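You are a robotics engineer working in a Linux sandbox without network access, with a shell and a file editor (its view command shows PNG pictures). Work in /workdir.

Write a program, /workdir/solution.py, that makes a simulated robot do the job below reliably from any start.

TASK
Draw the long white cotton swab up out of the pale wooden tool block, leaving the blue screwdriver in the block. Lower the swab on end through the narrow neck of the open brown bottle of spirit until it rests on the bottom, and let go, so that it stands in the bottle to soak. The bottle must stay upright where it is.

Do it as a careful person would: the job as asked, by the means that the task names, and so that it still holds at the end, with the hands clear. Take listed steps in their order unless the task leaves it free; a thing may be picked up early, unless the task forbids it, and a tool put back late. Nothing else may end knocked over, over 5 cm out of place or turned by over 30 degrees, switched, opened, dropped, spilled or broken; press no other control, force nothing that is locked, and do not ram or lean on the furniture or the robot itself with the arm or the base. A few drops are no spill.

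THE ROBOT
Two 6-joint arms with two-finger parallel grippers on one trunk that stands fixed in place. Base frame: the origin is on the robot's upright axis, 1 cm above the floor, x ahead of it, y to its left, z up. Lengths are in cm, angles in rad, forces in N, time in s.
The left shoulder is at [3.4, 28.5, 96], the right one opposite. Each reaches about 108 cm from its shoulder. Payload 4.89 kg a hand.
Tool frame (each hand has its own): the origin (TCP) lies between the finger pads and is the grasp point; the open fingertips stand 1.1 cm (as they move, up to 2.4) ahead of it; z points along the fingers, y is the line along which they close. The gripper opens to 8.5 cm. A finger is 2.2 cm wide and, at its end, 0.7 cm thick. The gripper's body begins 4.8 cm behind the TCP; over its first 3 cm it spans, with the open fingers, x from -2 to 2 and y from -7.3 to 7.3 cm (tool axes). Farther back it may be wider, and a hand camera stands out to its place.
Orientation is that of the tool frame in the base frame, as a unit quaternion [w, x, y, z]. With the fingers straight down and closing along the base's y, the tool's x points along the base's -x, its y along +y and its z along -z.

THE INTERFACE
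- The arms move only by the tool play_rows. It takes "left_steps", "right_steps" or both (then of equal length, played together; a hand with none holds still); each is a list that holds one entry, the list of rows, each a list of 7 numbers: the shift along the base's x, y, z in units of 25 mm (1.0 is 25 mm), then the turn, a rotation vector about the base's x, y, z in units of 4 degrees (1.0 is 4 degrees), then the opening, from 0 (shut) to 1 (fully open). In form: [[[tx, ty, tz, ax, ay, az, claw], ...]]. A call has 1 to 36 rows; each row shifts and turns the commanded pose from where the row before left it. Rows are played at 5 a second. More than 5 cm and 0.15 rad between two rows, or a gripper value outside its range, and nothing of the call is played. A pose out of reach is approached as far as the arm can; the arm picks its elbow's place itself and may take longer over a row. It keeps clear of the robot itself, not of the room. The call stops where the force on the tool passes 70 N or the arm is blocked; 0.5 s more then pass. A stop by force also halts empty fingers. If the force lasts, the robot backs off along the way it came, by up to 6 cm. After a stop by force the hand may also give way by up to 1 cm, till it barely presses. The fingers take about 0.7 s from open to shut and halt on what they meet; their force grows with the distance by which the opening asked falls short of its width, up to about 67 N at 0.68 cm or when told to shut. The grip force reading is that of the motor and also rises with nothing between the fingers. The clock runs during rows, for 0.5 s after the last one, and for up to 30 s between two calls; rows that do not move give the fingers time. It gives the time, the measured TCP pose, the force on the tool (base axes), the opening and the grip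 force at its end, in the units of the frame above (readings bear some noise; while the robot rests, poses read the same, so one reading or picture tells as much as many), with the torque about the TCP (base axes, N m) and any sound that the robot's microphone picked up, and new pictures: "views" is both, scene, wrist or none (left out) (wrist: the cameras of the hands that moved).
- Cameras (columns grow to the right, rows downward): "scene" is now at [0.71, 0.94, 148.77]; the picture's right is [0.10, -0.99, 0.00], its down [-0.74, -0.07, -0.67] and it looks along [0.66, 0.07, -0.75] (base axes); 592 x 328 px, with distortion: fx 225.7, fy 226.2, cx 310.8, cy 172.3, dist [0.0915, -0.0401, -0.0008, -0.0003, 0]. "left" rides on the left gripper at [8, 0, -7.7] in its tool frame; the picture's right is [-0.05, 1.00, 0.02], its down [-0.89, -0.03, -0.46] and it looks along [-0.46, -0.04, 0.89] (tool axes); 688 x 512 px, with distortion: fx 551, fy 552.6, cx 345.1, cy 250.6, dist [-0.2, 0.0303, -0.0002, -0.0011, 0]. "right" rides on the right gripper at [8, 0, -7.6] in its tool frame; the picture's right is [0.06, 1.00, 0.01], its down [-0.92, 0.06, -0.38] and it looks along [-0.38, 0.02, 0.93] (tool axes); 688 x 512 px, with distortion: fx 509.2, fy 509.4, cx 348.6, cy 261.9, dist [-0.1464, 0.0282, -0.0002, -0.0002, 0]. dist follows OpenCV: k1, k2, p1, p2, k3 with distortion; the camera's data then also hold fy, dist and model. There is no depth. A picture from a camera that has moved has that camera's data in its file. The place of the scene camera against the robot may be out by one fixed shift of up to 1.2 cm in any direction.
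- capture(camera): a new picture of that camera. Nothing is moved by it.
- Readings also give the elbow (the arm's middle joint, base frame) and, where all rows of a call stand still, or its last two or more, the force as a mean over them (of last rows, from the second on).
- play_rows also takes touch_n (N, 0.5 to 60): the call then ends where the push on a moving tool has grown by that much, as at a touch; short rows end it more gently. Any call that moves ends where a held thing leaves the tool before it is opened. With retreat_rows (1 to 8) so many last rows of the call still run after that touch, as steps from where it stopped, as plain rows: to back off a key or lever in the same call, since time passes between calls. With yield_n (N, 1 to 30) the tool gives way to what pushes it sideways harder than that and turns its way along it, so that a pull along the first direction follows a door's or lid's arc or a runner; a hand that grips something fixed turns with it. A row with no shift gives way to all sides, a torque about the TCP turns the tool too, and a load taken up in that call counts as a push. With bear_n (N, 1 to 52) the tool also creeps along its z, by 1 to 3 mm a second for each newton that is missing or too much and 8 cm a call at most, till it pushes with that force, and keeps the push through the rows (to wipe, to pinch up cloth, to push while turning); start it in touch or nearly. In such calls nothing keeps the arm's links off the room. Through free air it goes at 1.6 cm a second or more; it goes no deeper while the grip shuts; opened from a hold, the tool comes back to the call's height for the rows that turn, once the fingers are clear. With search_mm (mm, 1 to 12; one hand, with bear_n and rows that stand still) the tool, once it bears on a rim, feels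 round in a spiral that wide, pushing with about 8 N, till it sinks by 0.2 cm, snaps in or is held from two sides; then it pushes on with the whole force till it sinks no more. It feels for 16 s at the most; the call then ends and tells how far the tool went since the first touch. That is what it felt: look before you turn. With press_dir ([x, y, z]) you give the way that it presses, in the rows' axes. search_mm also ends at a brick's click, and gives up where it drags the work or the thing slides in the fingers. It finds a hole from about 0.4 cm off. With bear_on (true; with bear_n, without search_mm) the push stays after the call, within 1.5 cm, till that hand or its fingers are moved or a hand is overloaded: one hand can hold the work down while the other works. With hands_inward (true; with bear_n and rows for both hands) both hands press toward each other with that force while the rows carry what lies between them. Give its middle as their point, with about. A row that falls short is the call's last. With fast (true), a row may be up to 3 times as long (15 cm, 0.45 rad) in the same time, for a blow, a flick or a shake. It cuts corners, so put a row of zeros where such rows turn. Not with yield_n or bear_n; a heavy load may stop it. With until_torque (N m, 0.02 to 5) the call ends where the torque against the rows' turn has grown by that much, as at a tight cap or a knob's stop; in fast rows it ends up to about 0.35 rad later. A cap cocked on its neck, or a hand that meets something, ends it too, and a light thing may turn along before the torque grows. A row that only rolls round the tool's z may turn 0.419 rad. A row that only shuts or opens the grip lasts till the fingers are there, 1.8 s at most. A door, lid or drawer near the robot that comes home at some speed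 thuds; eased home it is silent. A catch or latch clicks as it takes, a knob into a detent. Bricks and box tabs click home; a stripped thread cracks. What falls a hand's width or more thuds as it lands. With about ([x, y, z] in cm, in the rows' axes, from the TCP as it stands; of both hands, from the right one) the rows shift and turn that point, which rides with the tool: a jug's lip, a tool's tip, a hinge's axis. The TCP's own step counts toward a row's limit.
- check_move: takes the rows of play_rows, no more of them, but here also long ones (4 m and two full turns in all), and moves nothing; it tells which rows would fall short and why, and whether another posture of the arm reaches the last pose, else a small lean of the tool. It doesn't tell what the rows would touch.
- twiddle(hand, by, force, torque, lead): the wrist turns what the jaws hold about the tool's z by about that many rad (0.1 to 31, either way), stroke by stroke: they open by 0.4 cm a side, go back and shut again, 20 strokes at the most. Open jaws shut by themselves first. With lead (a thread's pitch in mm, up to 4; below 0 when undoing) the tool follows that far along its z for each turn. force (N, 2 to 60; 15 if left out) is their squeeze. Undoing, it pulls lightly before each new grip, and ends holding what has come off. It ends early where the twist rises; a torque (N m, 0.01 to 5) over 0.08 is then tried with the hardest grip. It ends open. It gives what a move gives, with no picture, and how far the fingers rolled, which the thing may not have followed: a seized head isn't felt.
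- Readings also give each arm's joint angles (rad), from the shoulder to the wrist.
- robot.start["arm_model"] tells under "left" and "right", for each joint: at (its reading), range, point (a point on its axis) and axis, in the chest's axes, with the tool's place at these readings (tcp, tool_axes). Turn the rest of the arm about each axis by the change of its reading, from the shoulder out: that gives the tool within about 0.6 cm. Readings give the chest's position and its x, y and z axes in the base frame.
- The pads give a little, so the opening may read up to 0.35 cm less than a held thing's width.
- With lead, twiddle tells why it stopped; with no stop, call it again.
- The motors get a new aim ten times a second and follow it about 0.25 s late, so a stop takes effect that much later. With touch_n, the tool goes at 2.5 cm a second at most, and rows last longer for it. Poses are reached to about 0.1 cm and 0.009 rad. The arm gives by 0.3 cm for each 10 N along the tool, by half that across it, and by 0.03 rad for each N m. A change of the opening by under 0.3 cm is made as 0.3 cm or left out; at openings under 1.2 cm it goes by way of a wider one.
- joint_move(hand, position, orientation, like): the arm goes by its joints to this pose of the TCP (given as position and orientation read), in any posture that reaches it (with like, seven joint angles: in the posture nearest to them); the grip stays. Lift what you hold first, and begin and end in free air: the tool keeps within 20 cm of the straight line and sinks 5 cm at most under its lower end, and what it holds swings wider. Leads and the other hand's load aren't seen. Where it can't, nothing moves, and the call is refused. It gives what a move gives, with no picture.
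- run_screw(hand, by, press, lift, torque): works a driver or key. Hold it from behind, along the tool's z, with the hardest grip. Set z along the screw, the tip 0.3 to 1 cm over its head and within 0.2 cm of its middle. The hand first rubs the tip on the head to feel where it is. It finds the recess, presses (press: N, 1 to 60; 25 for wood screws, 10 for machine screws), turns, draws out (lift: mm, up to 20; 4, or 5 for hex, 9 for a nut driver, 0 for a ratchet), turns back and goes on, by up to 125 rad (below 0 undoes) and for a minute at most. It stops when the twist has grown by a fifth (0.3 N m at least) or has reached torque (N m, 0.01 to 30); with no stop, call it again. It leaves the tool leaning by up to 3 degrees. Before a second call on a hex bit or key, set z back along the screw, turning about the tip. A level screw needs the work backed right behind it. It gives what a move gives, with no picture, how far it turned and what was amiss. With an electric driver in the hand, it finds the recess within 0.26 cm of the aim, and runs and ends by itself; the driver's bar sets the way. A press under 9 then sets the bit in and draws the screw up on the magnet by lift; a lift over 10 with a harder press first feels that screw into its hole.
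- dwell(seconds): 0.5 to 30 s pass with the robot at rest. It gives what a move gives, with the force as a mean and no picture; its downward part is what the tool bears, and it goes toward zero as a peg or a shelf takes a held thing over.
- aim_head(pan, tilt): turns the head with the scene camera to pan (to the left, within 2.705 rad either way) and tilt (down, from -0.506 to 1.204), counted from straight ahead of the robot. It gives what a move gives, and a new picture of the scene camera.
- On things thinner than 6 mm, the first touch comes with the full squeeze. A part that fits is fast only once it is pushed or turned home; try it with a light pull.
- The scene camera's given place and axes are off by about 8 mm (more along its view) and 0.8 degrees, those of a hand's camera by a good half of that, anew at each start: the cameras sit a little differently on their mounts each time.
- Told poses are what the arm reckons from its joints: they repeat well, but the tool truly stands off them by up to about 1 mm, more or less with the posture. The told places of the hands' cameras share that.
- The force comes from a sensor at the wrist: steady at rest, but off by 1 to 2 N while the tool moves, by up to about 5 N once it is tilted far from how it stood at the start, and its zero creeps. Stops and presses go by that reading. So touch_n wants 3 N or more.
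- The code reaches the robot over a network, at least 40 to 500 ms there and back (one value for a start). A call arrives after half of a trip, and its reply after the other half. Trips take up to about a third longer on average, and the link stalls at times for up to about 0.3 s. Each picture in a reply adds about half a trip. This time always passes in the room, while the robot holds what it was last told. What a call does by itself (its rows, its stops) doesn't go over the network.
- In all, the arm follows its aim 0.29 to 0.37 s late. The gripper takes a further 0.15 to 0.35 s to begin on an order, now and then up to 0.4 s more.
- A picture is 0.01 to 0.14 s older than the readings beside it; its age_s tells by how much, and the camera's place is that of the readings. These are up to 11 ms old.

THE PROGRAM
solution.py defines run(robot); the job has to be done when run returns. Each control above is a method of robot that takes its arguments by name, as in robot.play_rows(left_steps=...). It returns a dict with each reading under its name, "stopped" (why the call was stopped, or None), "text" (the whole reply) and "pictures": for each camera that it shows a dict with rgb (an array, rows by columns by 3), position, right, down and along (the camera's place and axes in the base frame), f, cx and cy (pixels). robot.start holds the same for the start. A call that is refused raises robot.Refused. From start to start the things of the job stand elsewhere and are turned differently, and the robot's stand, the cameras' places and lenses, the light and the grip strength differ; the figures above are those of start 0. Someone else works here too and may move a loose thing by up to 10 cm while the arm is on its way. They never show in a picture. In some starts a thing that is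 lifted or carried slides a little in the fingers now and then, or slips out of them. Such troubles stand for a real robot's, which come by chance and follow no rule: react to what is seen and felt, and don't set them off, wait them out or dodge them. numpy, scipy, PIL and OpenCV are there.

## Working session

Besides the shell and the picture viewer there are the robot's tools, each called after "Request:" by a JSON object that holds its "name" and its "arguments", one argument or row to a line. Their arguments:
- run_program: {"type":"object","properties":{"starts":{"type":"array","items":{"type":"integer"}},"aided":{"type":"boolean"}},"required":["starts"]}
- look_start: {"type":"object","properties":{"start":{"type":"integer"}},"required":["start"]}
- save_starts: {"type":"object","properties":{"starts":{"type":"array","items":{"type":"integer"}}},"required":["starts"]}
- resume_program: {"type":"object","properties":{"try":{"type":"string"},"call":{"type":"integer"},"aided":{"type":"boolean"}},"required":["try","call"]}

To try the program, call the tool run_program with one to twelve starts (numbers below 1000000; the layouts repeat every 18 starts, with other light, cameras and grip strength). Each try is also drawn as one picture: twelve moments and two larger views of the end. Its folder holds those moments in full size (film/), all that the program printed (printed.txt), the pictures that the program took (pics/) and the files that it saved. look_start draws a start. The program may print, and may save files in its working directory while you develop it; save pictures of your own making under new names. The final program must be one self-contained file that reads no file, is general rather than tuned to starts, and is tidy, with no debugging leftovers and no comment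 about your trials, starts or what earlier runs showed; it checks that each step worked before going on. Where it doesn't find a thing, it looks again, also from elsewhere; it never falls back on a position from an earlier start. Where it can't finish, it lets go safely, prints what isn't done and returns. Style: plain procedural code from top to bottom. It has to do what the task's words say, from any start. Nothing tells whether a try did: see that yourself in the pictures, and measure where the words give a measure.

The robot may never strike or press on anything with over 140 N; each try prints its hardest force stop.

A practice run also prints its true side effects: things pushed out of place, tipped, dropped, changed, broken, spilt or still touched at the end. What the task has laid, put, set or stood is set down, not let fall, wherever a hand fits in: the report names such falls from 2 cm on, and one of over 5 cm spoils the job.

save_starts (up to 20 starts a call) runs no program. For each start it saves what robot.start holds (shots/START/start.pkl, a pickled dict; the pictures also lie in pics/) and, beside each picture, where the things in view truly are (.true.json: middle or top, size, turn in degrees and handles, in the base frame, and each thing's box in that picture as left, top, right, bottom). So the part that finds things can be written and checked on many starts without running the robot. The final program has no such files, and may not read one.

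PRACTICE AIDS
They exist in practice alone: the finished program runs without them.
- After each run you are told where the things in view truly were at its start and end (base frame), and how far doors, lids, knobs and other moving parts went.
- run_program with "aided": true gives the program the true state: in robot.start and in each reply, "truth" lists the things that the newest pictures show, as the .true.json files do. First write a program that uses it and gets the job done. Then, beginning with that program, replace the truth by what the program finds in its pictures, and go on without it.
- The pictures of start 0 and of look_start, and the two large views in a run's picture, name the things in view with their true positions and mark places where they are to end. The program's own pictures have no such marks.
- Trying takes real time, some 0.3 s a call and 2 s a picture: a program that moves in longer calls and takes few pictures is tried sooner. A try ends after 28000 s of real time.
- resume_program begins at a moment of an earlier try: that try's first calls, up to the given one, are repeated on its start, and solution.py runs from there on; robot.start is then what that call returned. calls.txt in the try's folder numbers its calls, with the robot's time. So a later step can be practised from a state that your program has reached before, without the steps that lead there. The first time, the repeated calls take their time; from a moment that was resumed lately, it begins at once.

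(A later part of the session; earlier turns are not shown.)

Request:
{"name": "run_program", "arguments": {
  "starts": [25,27,28,29,30,31,32,33,34,35,36,37]
}}

```text
start 25: the program ran to its end; ended at 101 s after 32 calls; force stops 0; side effects: none; picture: runs/011_start25/film.png
truly, at the start (base frame, cm): cotton swab middle [90.3, 1.6, 87.8], turned 141.0 degrees; spirit bottle top [76.4, -1.5, 79.8], turned -115.0 degrees; book middle [92.4, -15.9, 91.9], turned -45.0 degrees; pen pot middle [70.2, 21.4, 84.5], turned -177.0 degrees; spirit bottle middle [76.4, -1.5, 86.0], turned -115.0 degrees; yellow polishing cloth middle [66.4, 42.3, 79.4], its own corners [[52.1, 43.0, 79.5], [65.3, 28.3, 79.4], [80.1, 41.5, 79.5], [66.9, 56.2, 79.4]], 100% lying open; toothbrush middle [83.9, 15.7, 80.2], turned 42.0 degrees
truly, at the end (base frame, cm): cotton swab middle [76.7, -1.9, 87.7], turned 135.0 degrees; spirit bottle top [76.4, -1.5, 79.8], turned -115.0 degrees; pen pot middle [70.2, 21.4, 84.5], turned -177.0 degrees
The swab stands in the bottle.

start 27: the program ran to its end; ended at 103 s after 32 calls; force stops 0; side effects: none; picture: runs/011_start27/film.png
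truly, at the start (base frame, cm): cotton swab middle [87.2, 7.3, 79.9], turned 126.0 degrees; spirit bottle top [82.8, -17.8, 72.6], turned -105.0 degrees; yellow polishing cloth middle [66.7, 43.1, 72.3], its own corners [[53.6, 43.4, 72.3], [66.0, 30.3, 72.3], [79.2, 42.7, 72.3], [66.8, 55.8, 72.3]], 100% lying open; book middle [73.1, -2.0, 82.7], turned 35.0 degrees; felt polishing block middle [83.9, 41.1, 73.5], turned -35.0 degrees; spirit bottle middle [82.8, -17.8, 78.3], turned -105.0 degrees; magnifying glass middle [93.9, 49.9, 124.5], turned -35.0 degrees; polish tin lid middle [89.9, 45.5, 73.7], turned -47.0 degrees; metal polish tin middle [89.9, 45.5, 73.0], turned -47.0 degrees; toothbrush middle [84.6, 18.4, 73.0], turned 22.0 degrees; filling cradle middle [93.8, 36.5, 73.5], turned -47.0 degrees; black enamel lighter snuffer lid middle [98.2, 48.5, 79.3], turned to -0.0 degrees (shut 0.0, open 95.0); small screwdriver middle [94.3, 13.3, 78.5], turned -34.0 degrees; black enamel lighter middle [98.6, 48.3, 76.6], turned -64.0 degrees; ribbed steel lighter middle [96.3, 53.1, 76.6], turned -57.0 degrees; brass barley lighter middle [93.5, 57.6, 76.6], turned -69.0 degrees
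truly, at the end (base frame, cm): cotton swab middle [82.5, -17.4, 79.8], turned -178.0 degrees; spirit bottle top [82.8, -17.8, 72.6], turned -105.0 degrees
truly, parts that move: black enamel lighter snuffer lid turns from 0 (shut) to 95 (open) degrees: -0 at the start, -0 to -0 on the way, -0 at the end
The swab stands in the bottle.

start 28: the program ran to its end; ended at 104 s after 31 calls; force stops 0; side effects: none; picture: runs/011_start28/film.png
truly, at the start (base frame, cm): cotton swab middle [85.8, 14.1, 77.4], turned 123.0 degrees; spirit bottle top [91.9, -12.4, 70.4], turned -105.0 degrees; book middle [67.6, 16.6, 80.0], turned -171.0 degrees; yellow polishing cloth middle [62.5, 46.3, 70.1], its own corners [[50.0, 45.4, 70.1], [62.9, 34.0, 70.1], [74.4, 46.9, 70.1], [61.5, 58.3, 70.1]], 100% lying open; toothbrush middle [82.4, 29.2, 70.8], turned 78.0 degrees; spirit bottle middle [91.9, -12.4, 75.8], turned -105.0 degrees; felt polishing block middle [79.5, 44.9, 71.2], turned -79.0 degrees
truly, at the end (base frame, cm): cotton swab middle [91.9, -12.0, 77.3], turned 90.0 degrees; spirit bottle top [91.9, -12.4, 70.4], turned -105.0 degrees; book middle [67.6, 16.6, 80.0], turned -171.0 degrees
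truly, parts that move: chrome diamond lighter snuffer lid turns from 0 (shut) to 95 (open) degrees: -0 at the start, -0 to -0 on the way, -0 at the end; black enamel lighter snuffer lid turns from 0 (shut) to 95 (open) degrees: -0 at the start, -0 to -0 on the way, -0 at the end
The swab stands in the bottle.

start 29: the program ran to its end; ended at 119 s after 31 calls; force stops 0; side effects: none; picture: runs/011_start29/film.png
truly, at the start (base frame, cm): cotton swab middle [84.1, 9.8, 77.6], turned 130.0 degrees; spirit bottle top [72.7, -12.0, 70.4], turned -57.0 degrees; yellow polishing cloth middle [64.7, 43.8, 70.1], its own corners [[51.9, 44.4, 70.2], [63.7, 31.4, 70.1], [76.8, 43.1, 70.2], [65.1, 56.1, 70.2]], 100% lying open; felt polishing block middle [81.7, 41.2, 71.3], turned -50.0 degrees; toothbrush middle [85.5, 23.7, 70.8], turned 10.0 degrees; spirit bottle middle [72.7, -12.0, 76.0], turned -57.0 degrees; small screwdriver middle [90.5, 16.2, 76.2], turned -30.0 degrees; wooden tool block middle [87.1, 13.3, 71.9], turned -50.0 degrees; polish tin lid middle [87.4, 45.5, 71.8], turned -48.0 degrees; filling cradle middle [90.9, 36.7, 71.3], turned -48.0 degrees; metal polish tin middle [87.4, 45.5, 71.0], turned -48.0 degrees; lighter fuel can middle [78.3, 62.7, 75.7], turned -72.0 degrees; glass soaking dish middle [97.5, 30.7, 72.2], turned -48.0 degrees
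truly, at the end (base frame, cm): cotton swab middle [72.3, -11.9, 77.5], turned 113.0 degrees; spirit bottle top [72.7, -12.0, 70.4], turned -57.0 degrees; magnifying glass middle [91.3, 49.6, 120.9], turned -36.0 degrees
truly, parts that move: black enamel lighter snuffer lid turns from 0 (shut) to 95 (open) degrees: -0 at the start, -0 to -0 on the way, -0 at the end
The swab stands in the bottle.

start 30: the program ran to its end; ended at 105 s after 36 calls; force stops 0; side effects: none; picture: runs/011_start30/film.png
truly, at the start (base frame, cm): cotton swab middle [87.3, 1.5, 85.8], turned 147.0 degrees; spirit bottle top [93.4, -14.1, 78.0], turned -38.0 degrees; book middle [74.4, -10.1, 87.5], turned 112.0 degrees; yellow polishing cloth middle [65.3, 41.6, 77.6], its own corners [[51.4, 43.0, 77.7], [63.5, 28.0, 77.7], [78.5, 40.1, 77.7], [66.5, 55.0, 77.7]], 100% lying open; toothbrush middle [86.3, 16.6, 78.4], turned 20.0 degrees; small screwdriver middle [92.0, 10.2, 84.3], turned -13.0 degrees; felt polishing block middle [83.6, 37.3, 78.9], turned -10.0 degrees
truly, at the end (base frame, cm): cotton swab middle [93.1, -14.4, 85.7], turned 170.0 degrees; spirit bottle top [93.4, -14.1, 78.0], turned -38.0 degrees
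truly, parts that move: chrome diamond lighter snuffer lid turns from 0 (shut) to 95 (open) degrees: -0 at the start, -0 to -0 on the way, -0 at the end; chrome diamond lighter roller turns from 0 (shut) to 360 (open) degrees: 0 at the start, 0 to 0 on the way, 0 at the end
The swab stands in the bottle.

start 31: the program ran to its end; ended at 97 s after 31 calls; force stops 0; side effects: none; picture: runs/011_start31/film.png
truly, at the start (base frame, cm): cotton swab middle [90.0, 7.9, 80.3], turned 121.0 degrees; spirit bottle top [84.9, -5.8, 73.0], turned -145.0 degrees; book middle [74.5, 16.1, 83.3], turned 105.0 degrees; spirit bottle middle [84.9, -5.8, 78.7], turned -145.0 degrees; yellow polishing cloth middle [70.4, 43.7, 72.6], its own corners [[57.3, 44.1, 72.7], [69.5, 30.8, 72.7], [82.9, 43.1, 72.7], [70.7, 56.3, 72.7]], 100% lying open; felt polishing block middle [87.5, 40.9, 73.9], turned -75.0 degrees
truly, at the end (base frame, cm): cotton swab middle [84.7, -6.0, 80.2], turned 108.0 degrees; spirit bottle top [85.0, -5.8, 73.0], turned -145.0 degrees; book middle [74.5, 16.1, 83.3], turned 105.0 degrees
truly, parts that move: black enamel lighter snuffer lid turns from 0 (shut) to 95 (open) degrees: -0 at the start, -0 to -0 on the way, -0 at the end
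The swab stands in the bottle.

start 32: the program ran to its end; ended at 121 s after 42 calls; force stops 0; side effects: none; picture: runs/011_start32/film.png
truly, at the start (base frame, cm): cotton swab middle [88.0, 6.6, 90.6], turned 128.0 degrees; spirit bottle top [85.3, -29.1, 82.4], turned 114.0 degrees; book middle [71.3, -1.4, 92.9], turned 32.0 degrees; toothbrush middle [87.0, 18.8, 82.8], turned 13.0 degrees; spirit bottle middle [85.3, -29.1, 88.7], turned 114.0 degrees; yellow polishing cloth middle [65.9, 47.2, 82.0], its own corners [[51.3, 48.1, 82.1], [64.5, 32.9, 82.0], [79.8, 46.1, 82.1], [66.6, 61.3, 82.0]], 100% lying open; small screwdriver middle [95.6, 13.6, 89.0], turned -32.0 degrees; wooden tool block middle [91.5, 10.5, 84.1], turned -52.0 degrees
truly, at the end (base frame, cm): cotton swab middle [85.8, -29.2, 90.4], turned 72.0 degrees; spirit bottle top [85.3, -29.1, 82.4], turned 114.0 degrees
The swab stands in the bottle.

start 33: the program ran to its end; ended at 244 s after 67 calls; force stops 0; side effects: none; picture: runs/011_start33/film.png
truly, at the start (base frame, cm): cotton swab middle [85.8, 2.4, 78.4], turned 119.0 degrees; spirit bottle top [75.8, -17.5, 71.2], turned 94.0 degrees; yellow polishing cloth middle [66.8, 37.9, 70.9], its own corners [[54.0, 39.2, 70.9], [65.2, 25.4, 70.9], [79.1, 36.6, 70.9], [67.9, 50.4, 70.9]], 100% lying open; pen pot middle [80.1, 21.4, 75.6], turned 33.0 degrees; spirit bottle middle [75.8, -17.5, 76.8], turned 94.0 degrees; felt polishing block middle [83.4, 34.4, 72.1], turned 2.0 degrees; toothbrush middle [85.0, 14.6, 71.6], turned 35.0 degrees; polish tin lid middle [88.7, 40.3, 72.4], turned -54.0 degrees; metal polish tin middle [88.7, 40.3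, 71.6], turned -54.0 degrees; filling cradle middle [92.9, 29.3, 72.1], turned -51.0 degrees; spirit bottle cap middle [92.3, -34.0, 71.6], turned -20.0 degrees; book middle [97.4, -18.7, 81.8], turned 36.0 degrees; small screwdriver middle [93.4, 7.5, 77.0], turned -41.0 degrees; magnifying glass middle [94.1, 42.5, 122.3], turned -39.0 degrees; brass barley lighter snuffer lid middle [94.7, 49.2, 77.8], turned to -0.0 degrees (shut 0.0, open 95.0); wooden tool block middle [89.4, 5.3, 72.7], turned -61.0 degrees
truly, at the end (base frame, cm): cotton swab middle [75.7, -17.9, 78.3], turned 111.0 degrees; spirit bottle top [75.8, -17.5, 71.2], turned 94.0 degrees; magnifying glass middle [94.1, 42.5, 122.3], turned -39.0 degrees
truly, parts that move: brass barley lighter snuffer lid turns from 0 (shut) to 95 (open) degrees: -0 at the start, -0 to -0 on the way, -0 at the end
Setback: the swab was not seen clearly from close by.
Setback: the swab was not seen clearly from close by.
Setback: the swab was not seen clearly from close by.
The swab stands in the bottle.

start 34: the program ran to its end; ended at 101 s after 31 calls; force stops 0; side effects: none; picture: runs/011_start34/film.png
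truly, at the start (base frame, cm): cotton swab middle [90.7, 21.9, 86.5], turned 135.0 degrees; spirit bottle top [92.5, -8.0, 78.6], turned -149.0 degrees; spirit bottle middle [92.5, -8.0, 84.7], turned -149.0 degrees
truly, at the end (base frame, cm): cotton swab middle [92.0, -8.1, 86.3], turned 116.0 degrees; spirit bottle top [92.5, -8.0, 78.6], turned -149.0 degrees
The swab stands in the bottle.

start 35: the program ran to its end; ended at 107 s after 35 calls; force stops 0; side effects: none; picture: runs/011_start35/film.png
truly, at the start (base frame, cm): cotton swab middle [92.6, 23.8, 77.9], turned 126.0 degrees; spirit bottle top [98.4, 12.1, 70.8], turned 13.0 degrees; book middle [68.3, 25.4, 80.8], turned -83.0 degrees; yellow polishing cloth middle [67.2, 54.3, 70.5], its own corners [[54.6, 52.7, 70.5], [68.4, 41.9, 70.5], [79.3, 55.7, 70.5], [65.5, 66.5, 70.5]], 100% lying open; felt polishing block middle [83.7, 54.8, 71.7], turned -44.0 degrees; toothbrush middle [90.4, 33.9, 71.2], turned 52.0 degrees; filling cradle middle [92.2, 51.2, 71.6], turned -19.0 degrees; magnifying glass middle [92.3, 64.5, 121.1], turned -26.0 degrees; small screwdriver middle [99.4, 29.7, 76.5], turned -34.0 degrees; polish tin lid middle [88.0, 61.0, 72.0], turned -49.0 degrees; metal polish tin middle [88.0, 61.0, 71.3], turned -49.0 degrees; wooden tool block middle [95.8, 27.0, 72.3], turned -54.0 degrees
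truly, at the end (base frame, cm): cotton swab middle [98.6, 12.5, 77.8], turned 146.0 degrees; spirit bottle top [98.4, 12.1, 70.8], turned 13.0 degrees; book middle [68.3, 25.4, 80.8], turned -83.0 degrees; magnifying glass middle [92.3, 64.5, 121.1], turned -26.0 degrees
truly, parts that move: chrome diamond lighter snuffer lid turns from 0 (shut) to 95 (open) degrees: -0 at the start, -0 to -0 on the way, -0 at the end; chrome diamond lighter roller turns from 0 (shut) to 360 (open) degrees: 0 at the start, 0 to 0 on the way, 0 at the end
The swab stands in the bottle.

start 36: the program ran to its end; ended at 111 s after 33 calls; force stops 0; side effects: none; picture: runs/011_start36/film.png
truly, at the start (base frame, cm): cotton swab middle [90.5, 4.5, 85.4], turned 126.0 degrees; spirit bottle top [84.0, -14.1, 77.5], turned -106.0 degrees; yellow polishing cloth middle [66.9, 43.0, 77.2], its own corners [[52.9, 43.4, 77.2], [66.1, 29.3, 77.2], [80.3, 42.5, 77.2], [67.1, 56.6, 77.2]], 100% lying open; toothbrush middle [86.5, 13.9, 78.0], turned 60.0 degrees; felt polishing block middle [85.8, 40.2, 78.3], turned -48.0 degrees; spirit bottle middle [84.0, -14.1, 83.6], turned -106.0 degrees
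truly, at the end (base frame, cm): cotton swab middle [83.6, -13.9, 85.2], turned 115.0 degrees; spirit bottle top [84.0, -14.1, 77.5], turned -106.0 degrees
The swab stands in the bottle.

start 37: the program ran to its end; ended at 104 s after 31 calls; force stops 0; side effects: none; picture: runs/011_start37/film.png
truly, at the start (base frame, cm): cotton swab middle [90.6, 4.4, 80.6], turned 117.0 degrees; spirit bottle top [77.8, -15.5, 73.3], turned -53.0 degrees; yellow polishing cloth middle [72.5, 41.0, 73.0], its own corners [[59.6, 42.1, 73.0], [71.0, 28.3, 73.0], [84.9, 39.8, 73.0], [73.4, 53.5, 73.0]], 100% lying open; spirit bottle middle [77.8, -15.5, 78.9], turned -53.0 degrees; felt polishing block middle [90.1, 38.4, 74.2], turned -56.0 degrees; fuel can spout middle [89.8, 56.7, 84.0], turned to -0.0 degrees (shut 0.0, open 90.0); toothbrush middle [90.3, 15.9, 73.7], turned 37.0 degrees; filling cradle middle [95.6, 27.8, 74.2], turned -23.0 degrees; lighter fuel can middle [89.3, 57.1, 78.6], turned -46.0 degrees; polish tin lid middle [97.5, 41.0, 74.6], turned -47.0 degrees; metal polish tin middle [97.5, 41.0, 73.8], turned -47.0 degrees; small screwdriver middle [98.5, 9.2, 79.2], turned -43.0 degrees
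truly, at the end (base frame, cm): cotton swab middle [77.4, -15.4, 80.5], turned 102.0 degrees; spirit bottle top [77.8, -15.5, 73.3], turned -53.0 degrees
truly, parts that move: fuel can spout turns from 0 (shut) to 90 (open) degrees: -0 at the start, -0 to -0 on the way, -0 at the end
The swab stands in the bottle.
```

```bash
cd /workdir && ls runs | tail -20 && cat runs/011_start33/notes.txt | head -100 && cat runs/011_start33/printed.txt
```

```text
010_start21
010_start22
010_start23
010_start24
010_start25
010_start26
010_start3
010_start8
011_start25
011_start27
011_start28
011_start29
011_start30
011_start31
011_start32
011_start33
011_start34
011_start35
011_start36
011_start37
[2] camera_error -> [-0.24, 0.26, -0.15] 
[2] camera_error -> [-0.06, -0.31, -0.32] 
[6] bottles_in -> ({view=view:left mouth=[75.49, -16.92, 82.68] height=11.73 share=0.98}) 
[6] bottles_in -> ({view=view:left mouth=[75.5, -16.91, 82.68] height=11.73 share=1.00}) 
[6] bottles_in -> ({view=view:left mouth=[75.49, -16.96, 82.69] height=11.73 share=0.92}) 
[6] bottles_in -> ({view=view:right mouth=[75.81, -17.36, 82.71] height=11.75 share=1.00}) 
[6] bottles_in -> ({view=view:right mouth=[75.83, -17.35, 82.69] height=11.74 share=1.00}) 
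[6] bottles_in -> ({view=view:right mouth=[75.81, -17.34, 82.7] height=11.74 share=1.00}) 
[6] standing_swab -> [86.25, 1.85, 85.56] 
[6] survey -> {top=[86.25, 1.85, 85.56] axis=[0.0, 0.0, 1.0]} ([75.66, -17.15, 82.69], 11.74, 70.96)
[6] plan_grip -> {merit=7.53 arm=right held={top=[-0.2, 0.0, 0.88] end=[6.8, 0.0, 13.0]} azimuth=0.50} 
[8] swab_near -> None 
[9] swab_near -> {view=view:right clarity=0.39 top=[86.38, 1.7, 85.54] end=[85.77, 2.29, 77.28]} 
[10] swab_near -> None 
[11] swab_near -> {view=view:right clarity=0.57 top=[86.34, 1.71, 85.46] end=[85.38, 2.08, 77.22]} 
[12] swab_near -> {view=view:right clarity=0.48 top=[86.3, 1.65, 85.49] end=[85.57, 2.99, 74.5]} 
[12] swab_between -> ([86.32, 1.65, 85.52], [0.07, -0.1, 0.99], 0.57) 
[13] swab_near -> None 
[13] measure_swab !! the swab was not seen clearly from close by
[13] take_swab !! the swab was not seen clearly from close by
[17] bottles_in -> ({view=view:left mouth=[75.64, -17.13, 82.59] height=11.76 share=0.97}) 
[17] bottles_in -> ({view=view:left mouth=[75.63, -17.07, 82.57] height=11.75 share=1.00}) 
[17] bottles_in -> ({view=view:left mouth=[75.6, -17.07, 82.58] height=11.76 share=1.00}) 
[17] bottles_in -> ({view=view:right mouth=[75.87, -17.32, 82.6] height=11.77 share=1.00}) 
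[17] bottles_in -> ({view=view:right mouth=[75.9, -17.27, 82.56] height=11.73 share=1.00}) 
[17] bottles_in -> ({view=view:right mouth=[75.95, -17.32, 82.6] height=11.77 share=1.00}) 
[17] standing_swab -> [86.04, 1.91, 85.67] 
[17] survey -> {top=[86.04, 1.91, 85.67] axis=[0.0, 0.0, 1.0]} ([75.76, -17.2, 82.58], 11.76, 70.82)
[17] plan_grip -> {merit=7.53 arm=right held={top=[-0.2, 0.0, 0.88] end=[6.92, 0.0, 13.22]} azimuth=0.50} 
[19] swab_near -> None 
[20] swab_near -> {view=view:right clarity=0.38 top=[86.22, 1.56, 85.52] end=[85.48, 2.27, 75.87]} 
[21] swab_near -> None 
[22] swab_near -> {view=view:right clarity=0.60 top=[86.34, 1.64, 85.54] end=[85.41, 2.0, 77.8]} 
[23] swab_near -> {view=view:right clarity=0.45 top=[86.18, 1.55, 85.62] end=[85.44, 2.9, 74.72]} 
[23] swab_between -> ([86.35, 1.66, 85.48], [0.07, -0.11, 0.99], 0.52) 
[24] swab_near -> None 
[24] measure_swab !! the swab was not seen clearly from close by
[24] take_swab !! the swab was not seen clearly from close by
[28] bottles_in -> ({view=view:left mouth=[75.64, -17.09, 82.59] height=11.78 share=0.98}) 
[28] bottles_in -> ({view=view:left mouth=[75.58, -17.05, 82.58] height=11.77 share=0.98}) 
[28] bottles_in -> ({view=view:left mouth=[75.59, -17.08, 82.59] height=11.77 share=1.00}) 
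[28] bottles_in -> ({view=view:right mouth=[75.91, -17.29, 82.58] height=11.77 share=0.98}) 
[28] bottles_in -> ({view=view:right mouth=[75.93, -17.26, 82.52] height=11.71 share=0.98}) 
[28] bottles_in -> ({view=view:right mouth=[75.95, -17.29, 82.55] height=11.73 share=1.00}) 
[28] standing_swab -> [86.05, 1.86, 85.67] 
[28] survey -> {top=[86.05, 1.86, 85.67] axis=[0.0, 0.0, 1.0]} ([75.78, -17.18, 82.58], 11.77, 70.82)
[28] plan_grip -> {merit=7.52 arm=right held={top=[-0.2, 0.0, 0.88] end=[6.92, 0.0, 13.22]} azimuth=0.65} 
[30] swab_near -> None 
[31] swab_near -> {view=view:right clarity=0.41 top=[86.24, 1.6, 85.61] end=[85.62, 2.2, 77.35]} 
[32] swab_near -> None 
[33] swab_near -> {view=view:right clarity=0.60 top=[86.3, 1.62, 85.53] end=[85.31, 1.99, 77.29]} 
[34] swab_near -> {view=view:right clarity=0.47 top=[86.19, 1.5, 85.61] end=[85.45, 2.88, 74.82]} 
[34] swab_between -> ([86.27, 1.57, 85.58], [0.07, -0.1, 0.99], 0.59) 
[35] swab_near -> None 
[35] measure_swab !! the swab was not seen clearly from close by
[35] take_swab !! the swab was not seen clearly from close by
[39] bottles_in -> ({view=view:left mouth=[75.69, -17.15, 82.5] height=11.78 share=0.98}) 
[39] bottles_in -> ({view=view:left mouth=[75.63, -17.08, 82.51] height=11.78 share=1.00}) 
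[39] bottles_in -> ({view=view:left mouth=[75.6, -17.13, 82.5] height=11.78 share=1.00}) 
[39] bottles_in -> ({view=view:right mouth=[75.98, -17.3, 82.47] height=11.75 share=1.00}) 
[39] bottles_in -> ({view=view:right mouth=[75.98, -17.28, 82.48] height=11.75 share=0.98}) 
[39] bottles_in -> ({view=view:right mouth=[75.98, -17.3, 82.51] height=11.79 share=0.96}) 
[39] standing_swab -> [86.12, 1.87, 85.57] 
[39] survey -> {top=[86.12, 1.87, 85.57] axis=[0.0, 0.0, 1.0]} ([75.83, -17.22, 82.5], 11.78, 70.72)
[39] plan_grip -> {merit=7.54 arm=right held={top=[-0.2, 0.0, 0.88] end=[6.92, 0.0, 13.22]} azimuth=0.50} 
[41] swab_near -> None 
[42] swab_near -> {view=view:right clarity=0.41 top=[86.31, 1.61, 85.51] end=[85.25, 2.68, 75.22]} 
[43] swab_near -> None 
[44] swab_near -> {view=view:right clarity=0.57 top=[86.32, 1.68, 85.48] end=[85.37, 2.05, 77.54]} 
[45] swab_near -> {view=view:right clarity=0.45 top=[86.26, 1.58, 85.56] end=[85.52, 2.95, 74.57]} 
[45] swab_between -> ([86.29, 1.6, 85.53], [-0.08, 0.12, -0.99], 0.11) 
[45] measure_swab -> {top=[86.29, 1.6, 85.53] axis=[0.08, -0.12, 0.99]} 
[45] plan_grip -> {merit=7.56 arm=right held={top=[-0.2, 0.0, 0.88] end=[6.98, 0.0, 13.32]} azimuth=0.51} 
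[46] heads_near -> ((0.93, [86.29, 1.6, 85.53], [0.08, -0.12, 0.99])) 
[50] take_swab -> right 
[52] bottles_in -> ({view=view:right mouth=[75.86, -17.25, 82.64] height=11.92 share=0.98}) 
[53] bottles_in -> ({view=view:right mouth=[76.03, -17.49, 82.61] height=11.89 share=1.00}) 
[53] measure_bottle -> None ([75.77, -17.4, 82.78], 11.78, 70.72)
[56] mouth_near -> [75.95, -17.31, 82.75] 
[56] mouth_near -> None 
[56] stick_line -> {view=view:left clarity=0.56 top=[75.83, -17.41, 99.64] end=[75.66, -17.52, 85.14]} 
[56] stick_line -> {view=view:right clarity=0.70 top=[75.83, -17.41, 99.64] end=[75.85, -17.42, 84.94]} 
[56] measure_hold -> True {top=[-0.09, -0.02, 0.84] end=[7.22, 0.06, 13.21]}[75.88, -17.37, 82.77]
[56] off_centre -> 0.33 
[56] centre_over_mouth -> True 
[59] mouth_near -> [75.94, -17.28, 82.77] 
[59] mouth_near -> [75.84, -17.53, 82.8] 
[59] stick_line -> {view=view:left clarity=0.84 top=[75.83, -17.33, 90.8] end=[76.0, -17.31, 81.3]} 
[59] stick_line -> {view=view:right clarity=0.49 top=[75.83, -17.33, 90.8] end=None} 
[59] measure_hold -> True {top=[-0.1, -0.01, 0.84] end=[7.08, 0.03, 13.29]}[75.93, -17.46, 82.72]
[59] off_centre -> 0.15 
[59] enter_neck -> True 
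[61] t=227.1 STOP [(8.5, [-1.3, 0.6, -1.9]), (0.32, [-0.1, 0.0, 1.8])] ["stopped in row 20 (right hand): the force on the tool changed by as much as was asked; the commanded pose now lies on the row's li"]
[62] t=228.7 STOP [(8.5, [-1.3, 0.5, -2.0]), (0.32, [-0.3, -0.1, 2.2])] ["stopped in row 4 (right hand): the force on the tool changed by as much as was asked; the commanded pose now lies on the row's lin"]
[62] lower_to_bottom -> None 
[64] let_go -> [75.84, -17.31, 85.4] 
[65] mouth_near -> [75.95, -17.28, 82.78] 
[65] heads_near -> ((0.99, [75.35, -17.52, 85.73], [-0.13, -0.02, 0.99])) 
[67] cpu 38
Setback: the swab was not seen clearly from close by.
Setback: the swab was not seen clearly from close by.
Setback: the swab was not seen clearly from close by.
The swab stands in the bottle.
```

```bash
cd /workdir && cat src/10_base.py src/20_camera.py src/25_calib.py src/30_map.py
```

```text
"""Draws the cotton swab out of the tool block and stands it in the spirit bottle.

Lengths are in cm and angles in rad, in the robot's base frame. A pose is a pair
(position, axes) of the TCP, with the tool's x, y and z as the columns of axes.
"""
from itertools import combinations, product
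from types import SimpleNamespace

import cv2
import numpy as np
from scipy import ndimage
from scipy.optimize import least_squares
from scipy.spatial.distance import cdist
from scipy.spatial.transform import Rotation

HANDS = ("left", "right")
UP = np.array([0.0, 0.0, 1.0])


class Setback(Exception):
    """A step did not work; the message says which."""


# ---------------------------------------------------------------- geometry

def unit(v):
    return v / np.maximum(np.linalg.norm(v, axis=-1, keepdims=True), 1e-9)


def turn(rotvec):
    return Rotation.from_rotvec(rotvec).as_matrix()


def turn_between(a, b):
    """The smallest turn that takes direction a to direction b."""
    axis = np.cross(a, b)
    return turn(unit(axis) * np.arctan2(np.linalg.norm(axis), a @ b))


def heading(azimuth):
    return np.array([np.cos(azimuth), np.sin(azimuth), 0.0])


def azimuth_of(v):
    return np.arctan2(v[1], v[0])


def tool_axes(azimuth, tilt):
    """Fingers that point down, swung out by tilt toward azimuth, the camera under them."""
    return turn(UP * azimuth) @ turn([0, -tilt, 0]) @ np.diag([-1.0, 1.0, -1.0])


def shifted(pose, shift):
    return pose[0] + shift, pose[1]


def pose_change(a, b):
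    """Shift and rotation vector from pose a to pose b."""
    return b[0] - a[0], Rotation.from_matrix(b[1] @ a[1].T).as_rotvec()


def poses_between(a, b, spacing):
    """Evenly spaced poses after a, up to b; a turn of 1 rad counts as 25 cm."""
    shift, rotvec = pose_change(a, b)
    count = int(max(np.linalg.norm(shift), 25 * np.linalg.norm(rotvec)) / spacing) + 1
    return [(a[0] + part * shift, turn(part * rotvec) @ a[1]) for part in np.arange(1, count + 1) / count]


def pose_of(reading, hand):
    w, x, y, z = reading[hand + "_orientation"]
    return np.array(reading[hand + "_position"], float), Rotation.from_quat([x, y, z, w]).as_matrix()


def meeting_point(lines):
    """The point nearest to lines, each given by two points, and its largest distance from them."""
    across = [np.eye(3) - np.outer(unit(b - a), unit(b - a)) for a, b in lines]
    point = np.linalg.lstsq(sum(across), sum(m @ a for m, (a, _) in zip(across, lines)), rcond=None)[0]
    return point, max(np.linalg.norm(m @ (point - a)) for m, (a, _) in zip(across, lines))


# ---------------------------------------------------------------- pictures

BLACK = 2.4             # every tone inside a picture is above this


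def project(view, points):
    """Pixels (column, row) of points; those far outside the picture come out at -1000."""
    q = (points - view.position) @ view.axes
    xy = q[..., :2] / np.maximum(q[..., 2:], 1e-3)
    x, y = xy[..., 0], xy[..., 1]
    r2 = x * x + y * y
    k1, k2, p1, p2, k3 = view.dist
    gain = 1 + r2 * (k1 + r2 * (k2 + r2 * k3))
    bent = np.stack([x * gain + 2 * p1 * x * y + p2 * (r2 + 2 * x * x),
                     y * gain + 2 * p2 * x * y + p1 * (r2 + 2 * y * y)], -1)
    return np.where(r2[..., None] < 1.8, bent * view.focal + view.centre, -1000.0)


def rays(view, pixels):
    """Unit directions in which the pixels look."""
    bent = (np.asarray(pixels, float) - view.centre) / view.focal
    xy = cv2.undistortPointsIter(bent.reshape(-1, 1, 2), np.eye(3), view.dist, None, None,
                                 (cv2.TERM_CRITERIA_COUNT, 20, 0)).reshape(bent.shape)
    return unit(np.concatenate([xy, np.ones_like(xy[..., :1])], -1)) @ view.axes.T


def sample(image, pixels):
    """The image's values at the pixels, zero outside it."""
    flat = np.asarray(pixels, np.float32).reshape(-1, 2)
    grid = np.pad(flat, ((0, -len(flat) % 256), (0, 0))).reshape(-1, 256, 2)
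    values = cv2.remap(image, grid, None, cv2.INTER_LINEAR).reshape(-1, *image.shape[2:])
    return values[:len(flat)].reshape(np.shape(pixels)[:-1] + image.shape[2:])


def blur(image, sigma):
    return cv2.GaussianBlur(image, (0, 0), sigma)


def at_height(view, directions, z):
    """Where rays from the camera reach the height z."""
    return view.position + directions * ((z - view.position[2]) / np.minimum(directions[..., 2], -0.02))[..., None]


def finger_reach(opening):
    """How far the fingertips stand ahead of the TCP."""
    return np.interp(opening, [0.0, 3.0, 6.0, 8.5], [2.4, 2.35, 1.95, 1.1])


def make_view(arm, reading):
    """A hand camera's picture with its geometry and a mask of what the fingers leave in sight."""
    picture = reading["pictures"][arm.hand]
    position, axes = pose_of(reading, arm.hand)
    camera_axes = np.column_stack([picture["right"], picture["down"], picture["along"]])
    rgb = np.asarray(picture["rgb"], np.float32)
    view = SimpleNamespace(
        arm=arm, pose=(position, axes), opening=reading[arm.hand + "_opening"], tone=np.log(blur(rgb, 0.6) + 12),
        position=picture["position"] + camera_axes @ arm.camera_error, axes=camera_axes,
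        focal=np.array([picture["f"], picture.get("fy", picture["f"])]),
        centre=np.array([picture["cx"], picture["cy"]]),
        dist=np.array(picture.get("dist", np.zeros(5)), float))
    view.sight = np.ones(rgb.shape[:2], np.float32)
    inner, tip = view.opening / 2, finger_reach(view.opening)
    for side in (-1, 1):
        for outer, back, front in ((inner + 1.6, -2.0, tip + 0.2), (7.5, -3.5, tip - 3.8)):
            box = np.array(list(product((-1.4, 1.4), (side * (inner - 0.3), side * outer), (back, front))))
            edges = np.concatenate([np.linspace(a, b, 12) for a, b in combinations(box, 2)])
            pixels = project(view, position + edges @ axes.T)
            pixels = pixels[pixels[:, 0] > -1000]
            if len(pixels) > 2:
                cv2.fillConvexPoly(view.sight, cv2.convexHull(pixels.astype(np.int32)), 0)
    return view


def pad_outline(view):
    """Points round the pale side face of each finger pad, their inward normals, and which lie on its ends."""
    inner, outer, tip = view.opening / 2 + 0.155, view.opening / 2 + 0.675, finger_reach(view.opening)
    edges = [(inner, z, 1, 0) for z in np.linspace(tip - 3.6, tip - 0.6, 6)]
    edges += [(outer, z, -1, 0) for z in np.linspace(tip - 3.6, tip - 1.5, 4)]
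    edges += [(y, z, 0, 1.5) for y in np.linspace(inner + 0.08, outer - 0.08, 4) for z in (tip - 0.32, tip - 3.76)]
    y, z, across, along = np.array([(side * y, z, side * a, b) for y, z, a, b in edges for side in (-1, 1)]).T
    position, axes = view.pose
    points = position + np.column_stack([np.full_like(y, 1.1), y, z]) @ axes.T
    return points, np.column_stack([0 * y, across, along]) @ axes.T, along > 0


def camera_error(views):
    """The shift that makes a camera see the pads of its own fingers where they are."""
    shift = np.zeros(3)
    for span, count, gap in ((1.1, 23, 0.15), (0.35, 17, 0.07), (0.06, 9, 0.03)):
        shifts = shift + np.array(list(product(np.linspace(-span, span, count), repeat=3))) * [1, 1, 2]
        scores = 0
        for view in views:
            points, normals, ends = pad_outline(view)
            points = points - (shifts @ view.axes.T)[:, None]
            inside, outside = (sample(view.tone, project(view, points + sign * gap * normals)) for sign in (1, -1))
            step = (inside - outside) * (np.minimum(inside, outside) > BLACK)
            scores += np.tanh(np.where(ends, np.abs(step).mean(-1), step.mean(-1)) / 0.4).mean(-1)
        shift = shifts[scores.argmax()]
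    return shift if scores.max() > 0.3 * len(views) else np.zeros(3)


# ---------------------------------------------------------------- the table and what stands on it

def stereo_points(views):
    """Surface points in the first view, from matching it with the others over level planes."""
    first = views[0]
    rows, columns = first.sight.shape
    pixels = np.stack(np.meshgrid(np.arange(0, columns, 2.0), np.arange(0, rows, 2.0)), -1)
    directions = rays(first, pixels)
    greys = [blur(view.tone.mean(-1), 0.7) for view in views]

    def local(image):
        return cv2.blur(image, (7, 7))

    own = sample(greys[0], pixels).astype(float)
    own_mean = local(own)
    own_spread = local(own * own) - own_mean ** 2 + 2e-5
    nearness = np.linspace(1 / 400, 1 / 18, 120)
    scores = np.zeros((len(nearness),) + own.shape, np.float32)
    for score, near in zip(scores, nearness):
        points = at_height(first, directions, first.position[2] - 1 / near)
        for view, grey in zip(views[1:], greys[1:]):
            other = sample(grey, project(view, points)).astype(float)
            mean = local(other)
            spread = local(other * other) - mean ** 2 + 2e-5
            match = (local(own * other) - own_mean * mean) / (0.5 * (own_spread + spread))
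            score += (match - 2 * np.abs(mean - own_mean)) / (len(views) - 1)
    best = scores.argmax(0).clip(1, len(nearness) - 2)
    before, peak, after = (np.take_along_axis(scores, best[None] + k, 0)[0] for k in (-1, 0, 1))
    rival = np.where(np.abs(np.arange(len(nearness))[:, None, None] - best) > 5, scores, -1).max(0)
    good = (peak > 0.7) & (1 - rival > 1.6 * (1 - peak) + 0.02) & (sample(first.sight, pixels) > 0.5)
    planes = np.where(good & (directions[..., 2] < -0.2), best, 0).astype(np.int16)
    cv2.filterSpeckles(planes, 0, 60, 1)
    fine = best + np.clip(0.5 * (after - before) / np.maximum(2 * peak - before - after, 1e-6), -1, 1)
    near = np.interp(fine, np.arange(len(nearness)), nearness)
    points = at_height(first, directions, first.position[2] - 1 / near)[planes > 1]
    return points[np.linalg.norm(points - first.position, axis=1) < 92]


def table_height(points, guess):
    """The height, within 20 cm of the guess, at which most points lie."""
    heights = points[np.abs(points[:, 2] - guess) < 20, 2]
    if len(heights) < 500:
        return None
    counts, edges = np.histogram(heights, np.arange(guess - 20, guess + 20, 0.25))
    peak = edges[ndimage.gaussian_filter1d(counts.astype(float), 2).argmax()]
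    return np.median(heights[np.abs(heights - peak) < 1.5])


def obstacle_columns(points, table):
    """x, y and top of each square centimetre on which something stands."""
    raised = points[points[:, 2] > table + 2]
    cells, cell_of = np.unique(np.rint(raised[:, :2]), axis=0, return_inverse=True)
    columns = [[0.0, 0.0, 0.0]]
    for index, cell in enumerate(cells):
        heights = np.sort(raised[cell_of.ravel() == index, 2])
        if len(heights) >= 3:
            columns.append([*cell, heights[-2]])
    return np.array(columns)


def cut_down(columns, centre, radius, top):
    """The columns, with those around centre no higher than top."""
    near = np.linalg.norm(columns[:, :2] - centre[:2], axis=1) < radius
    return np.column_stack([columns[:, :2], np.where(near, np.minimum(columns[:, 2], top), columns[:, 2])])


def gap_to_columns(spheres, columns):
    aside = np.maximum(cdist(spheres[:, :2], columns[:, :2]) - 0.5, 0)
    above = np.maximum(spheres[:, 2:3] - columns[:, 2], 0)
    return (np.sqrt((aside ** 2 + above ** 2).min(1)) - spheres[:, 3]).min()


def gap_between(spheres, others):
    return (cdist(spheres[:, :3], others[:, :3]) - spheres[:, 3:] - others[:, 3]).min()


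def rod(a, b, radius, count):
    """Spheres (x, y, z, radius) from a to b."""
    return np.column_stack([np.linspace(a, b, count), np.full(count, radius)])
```

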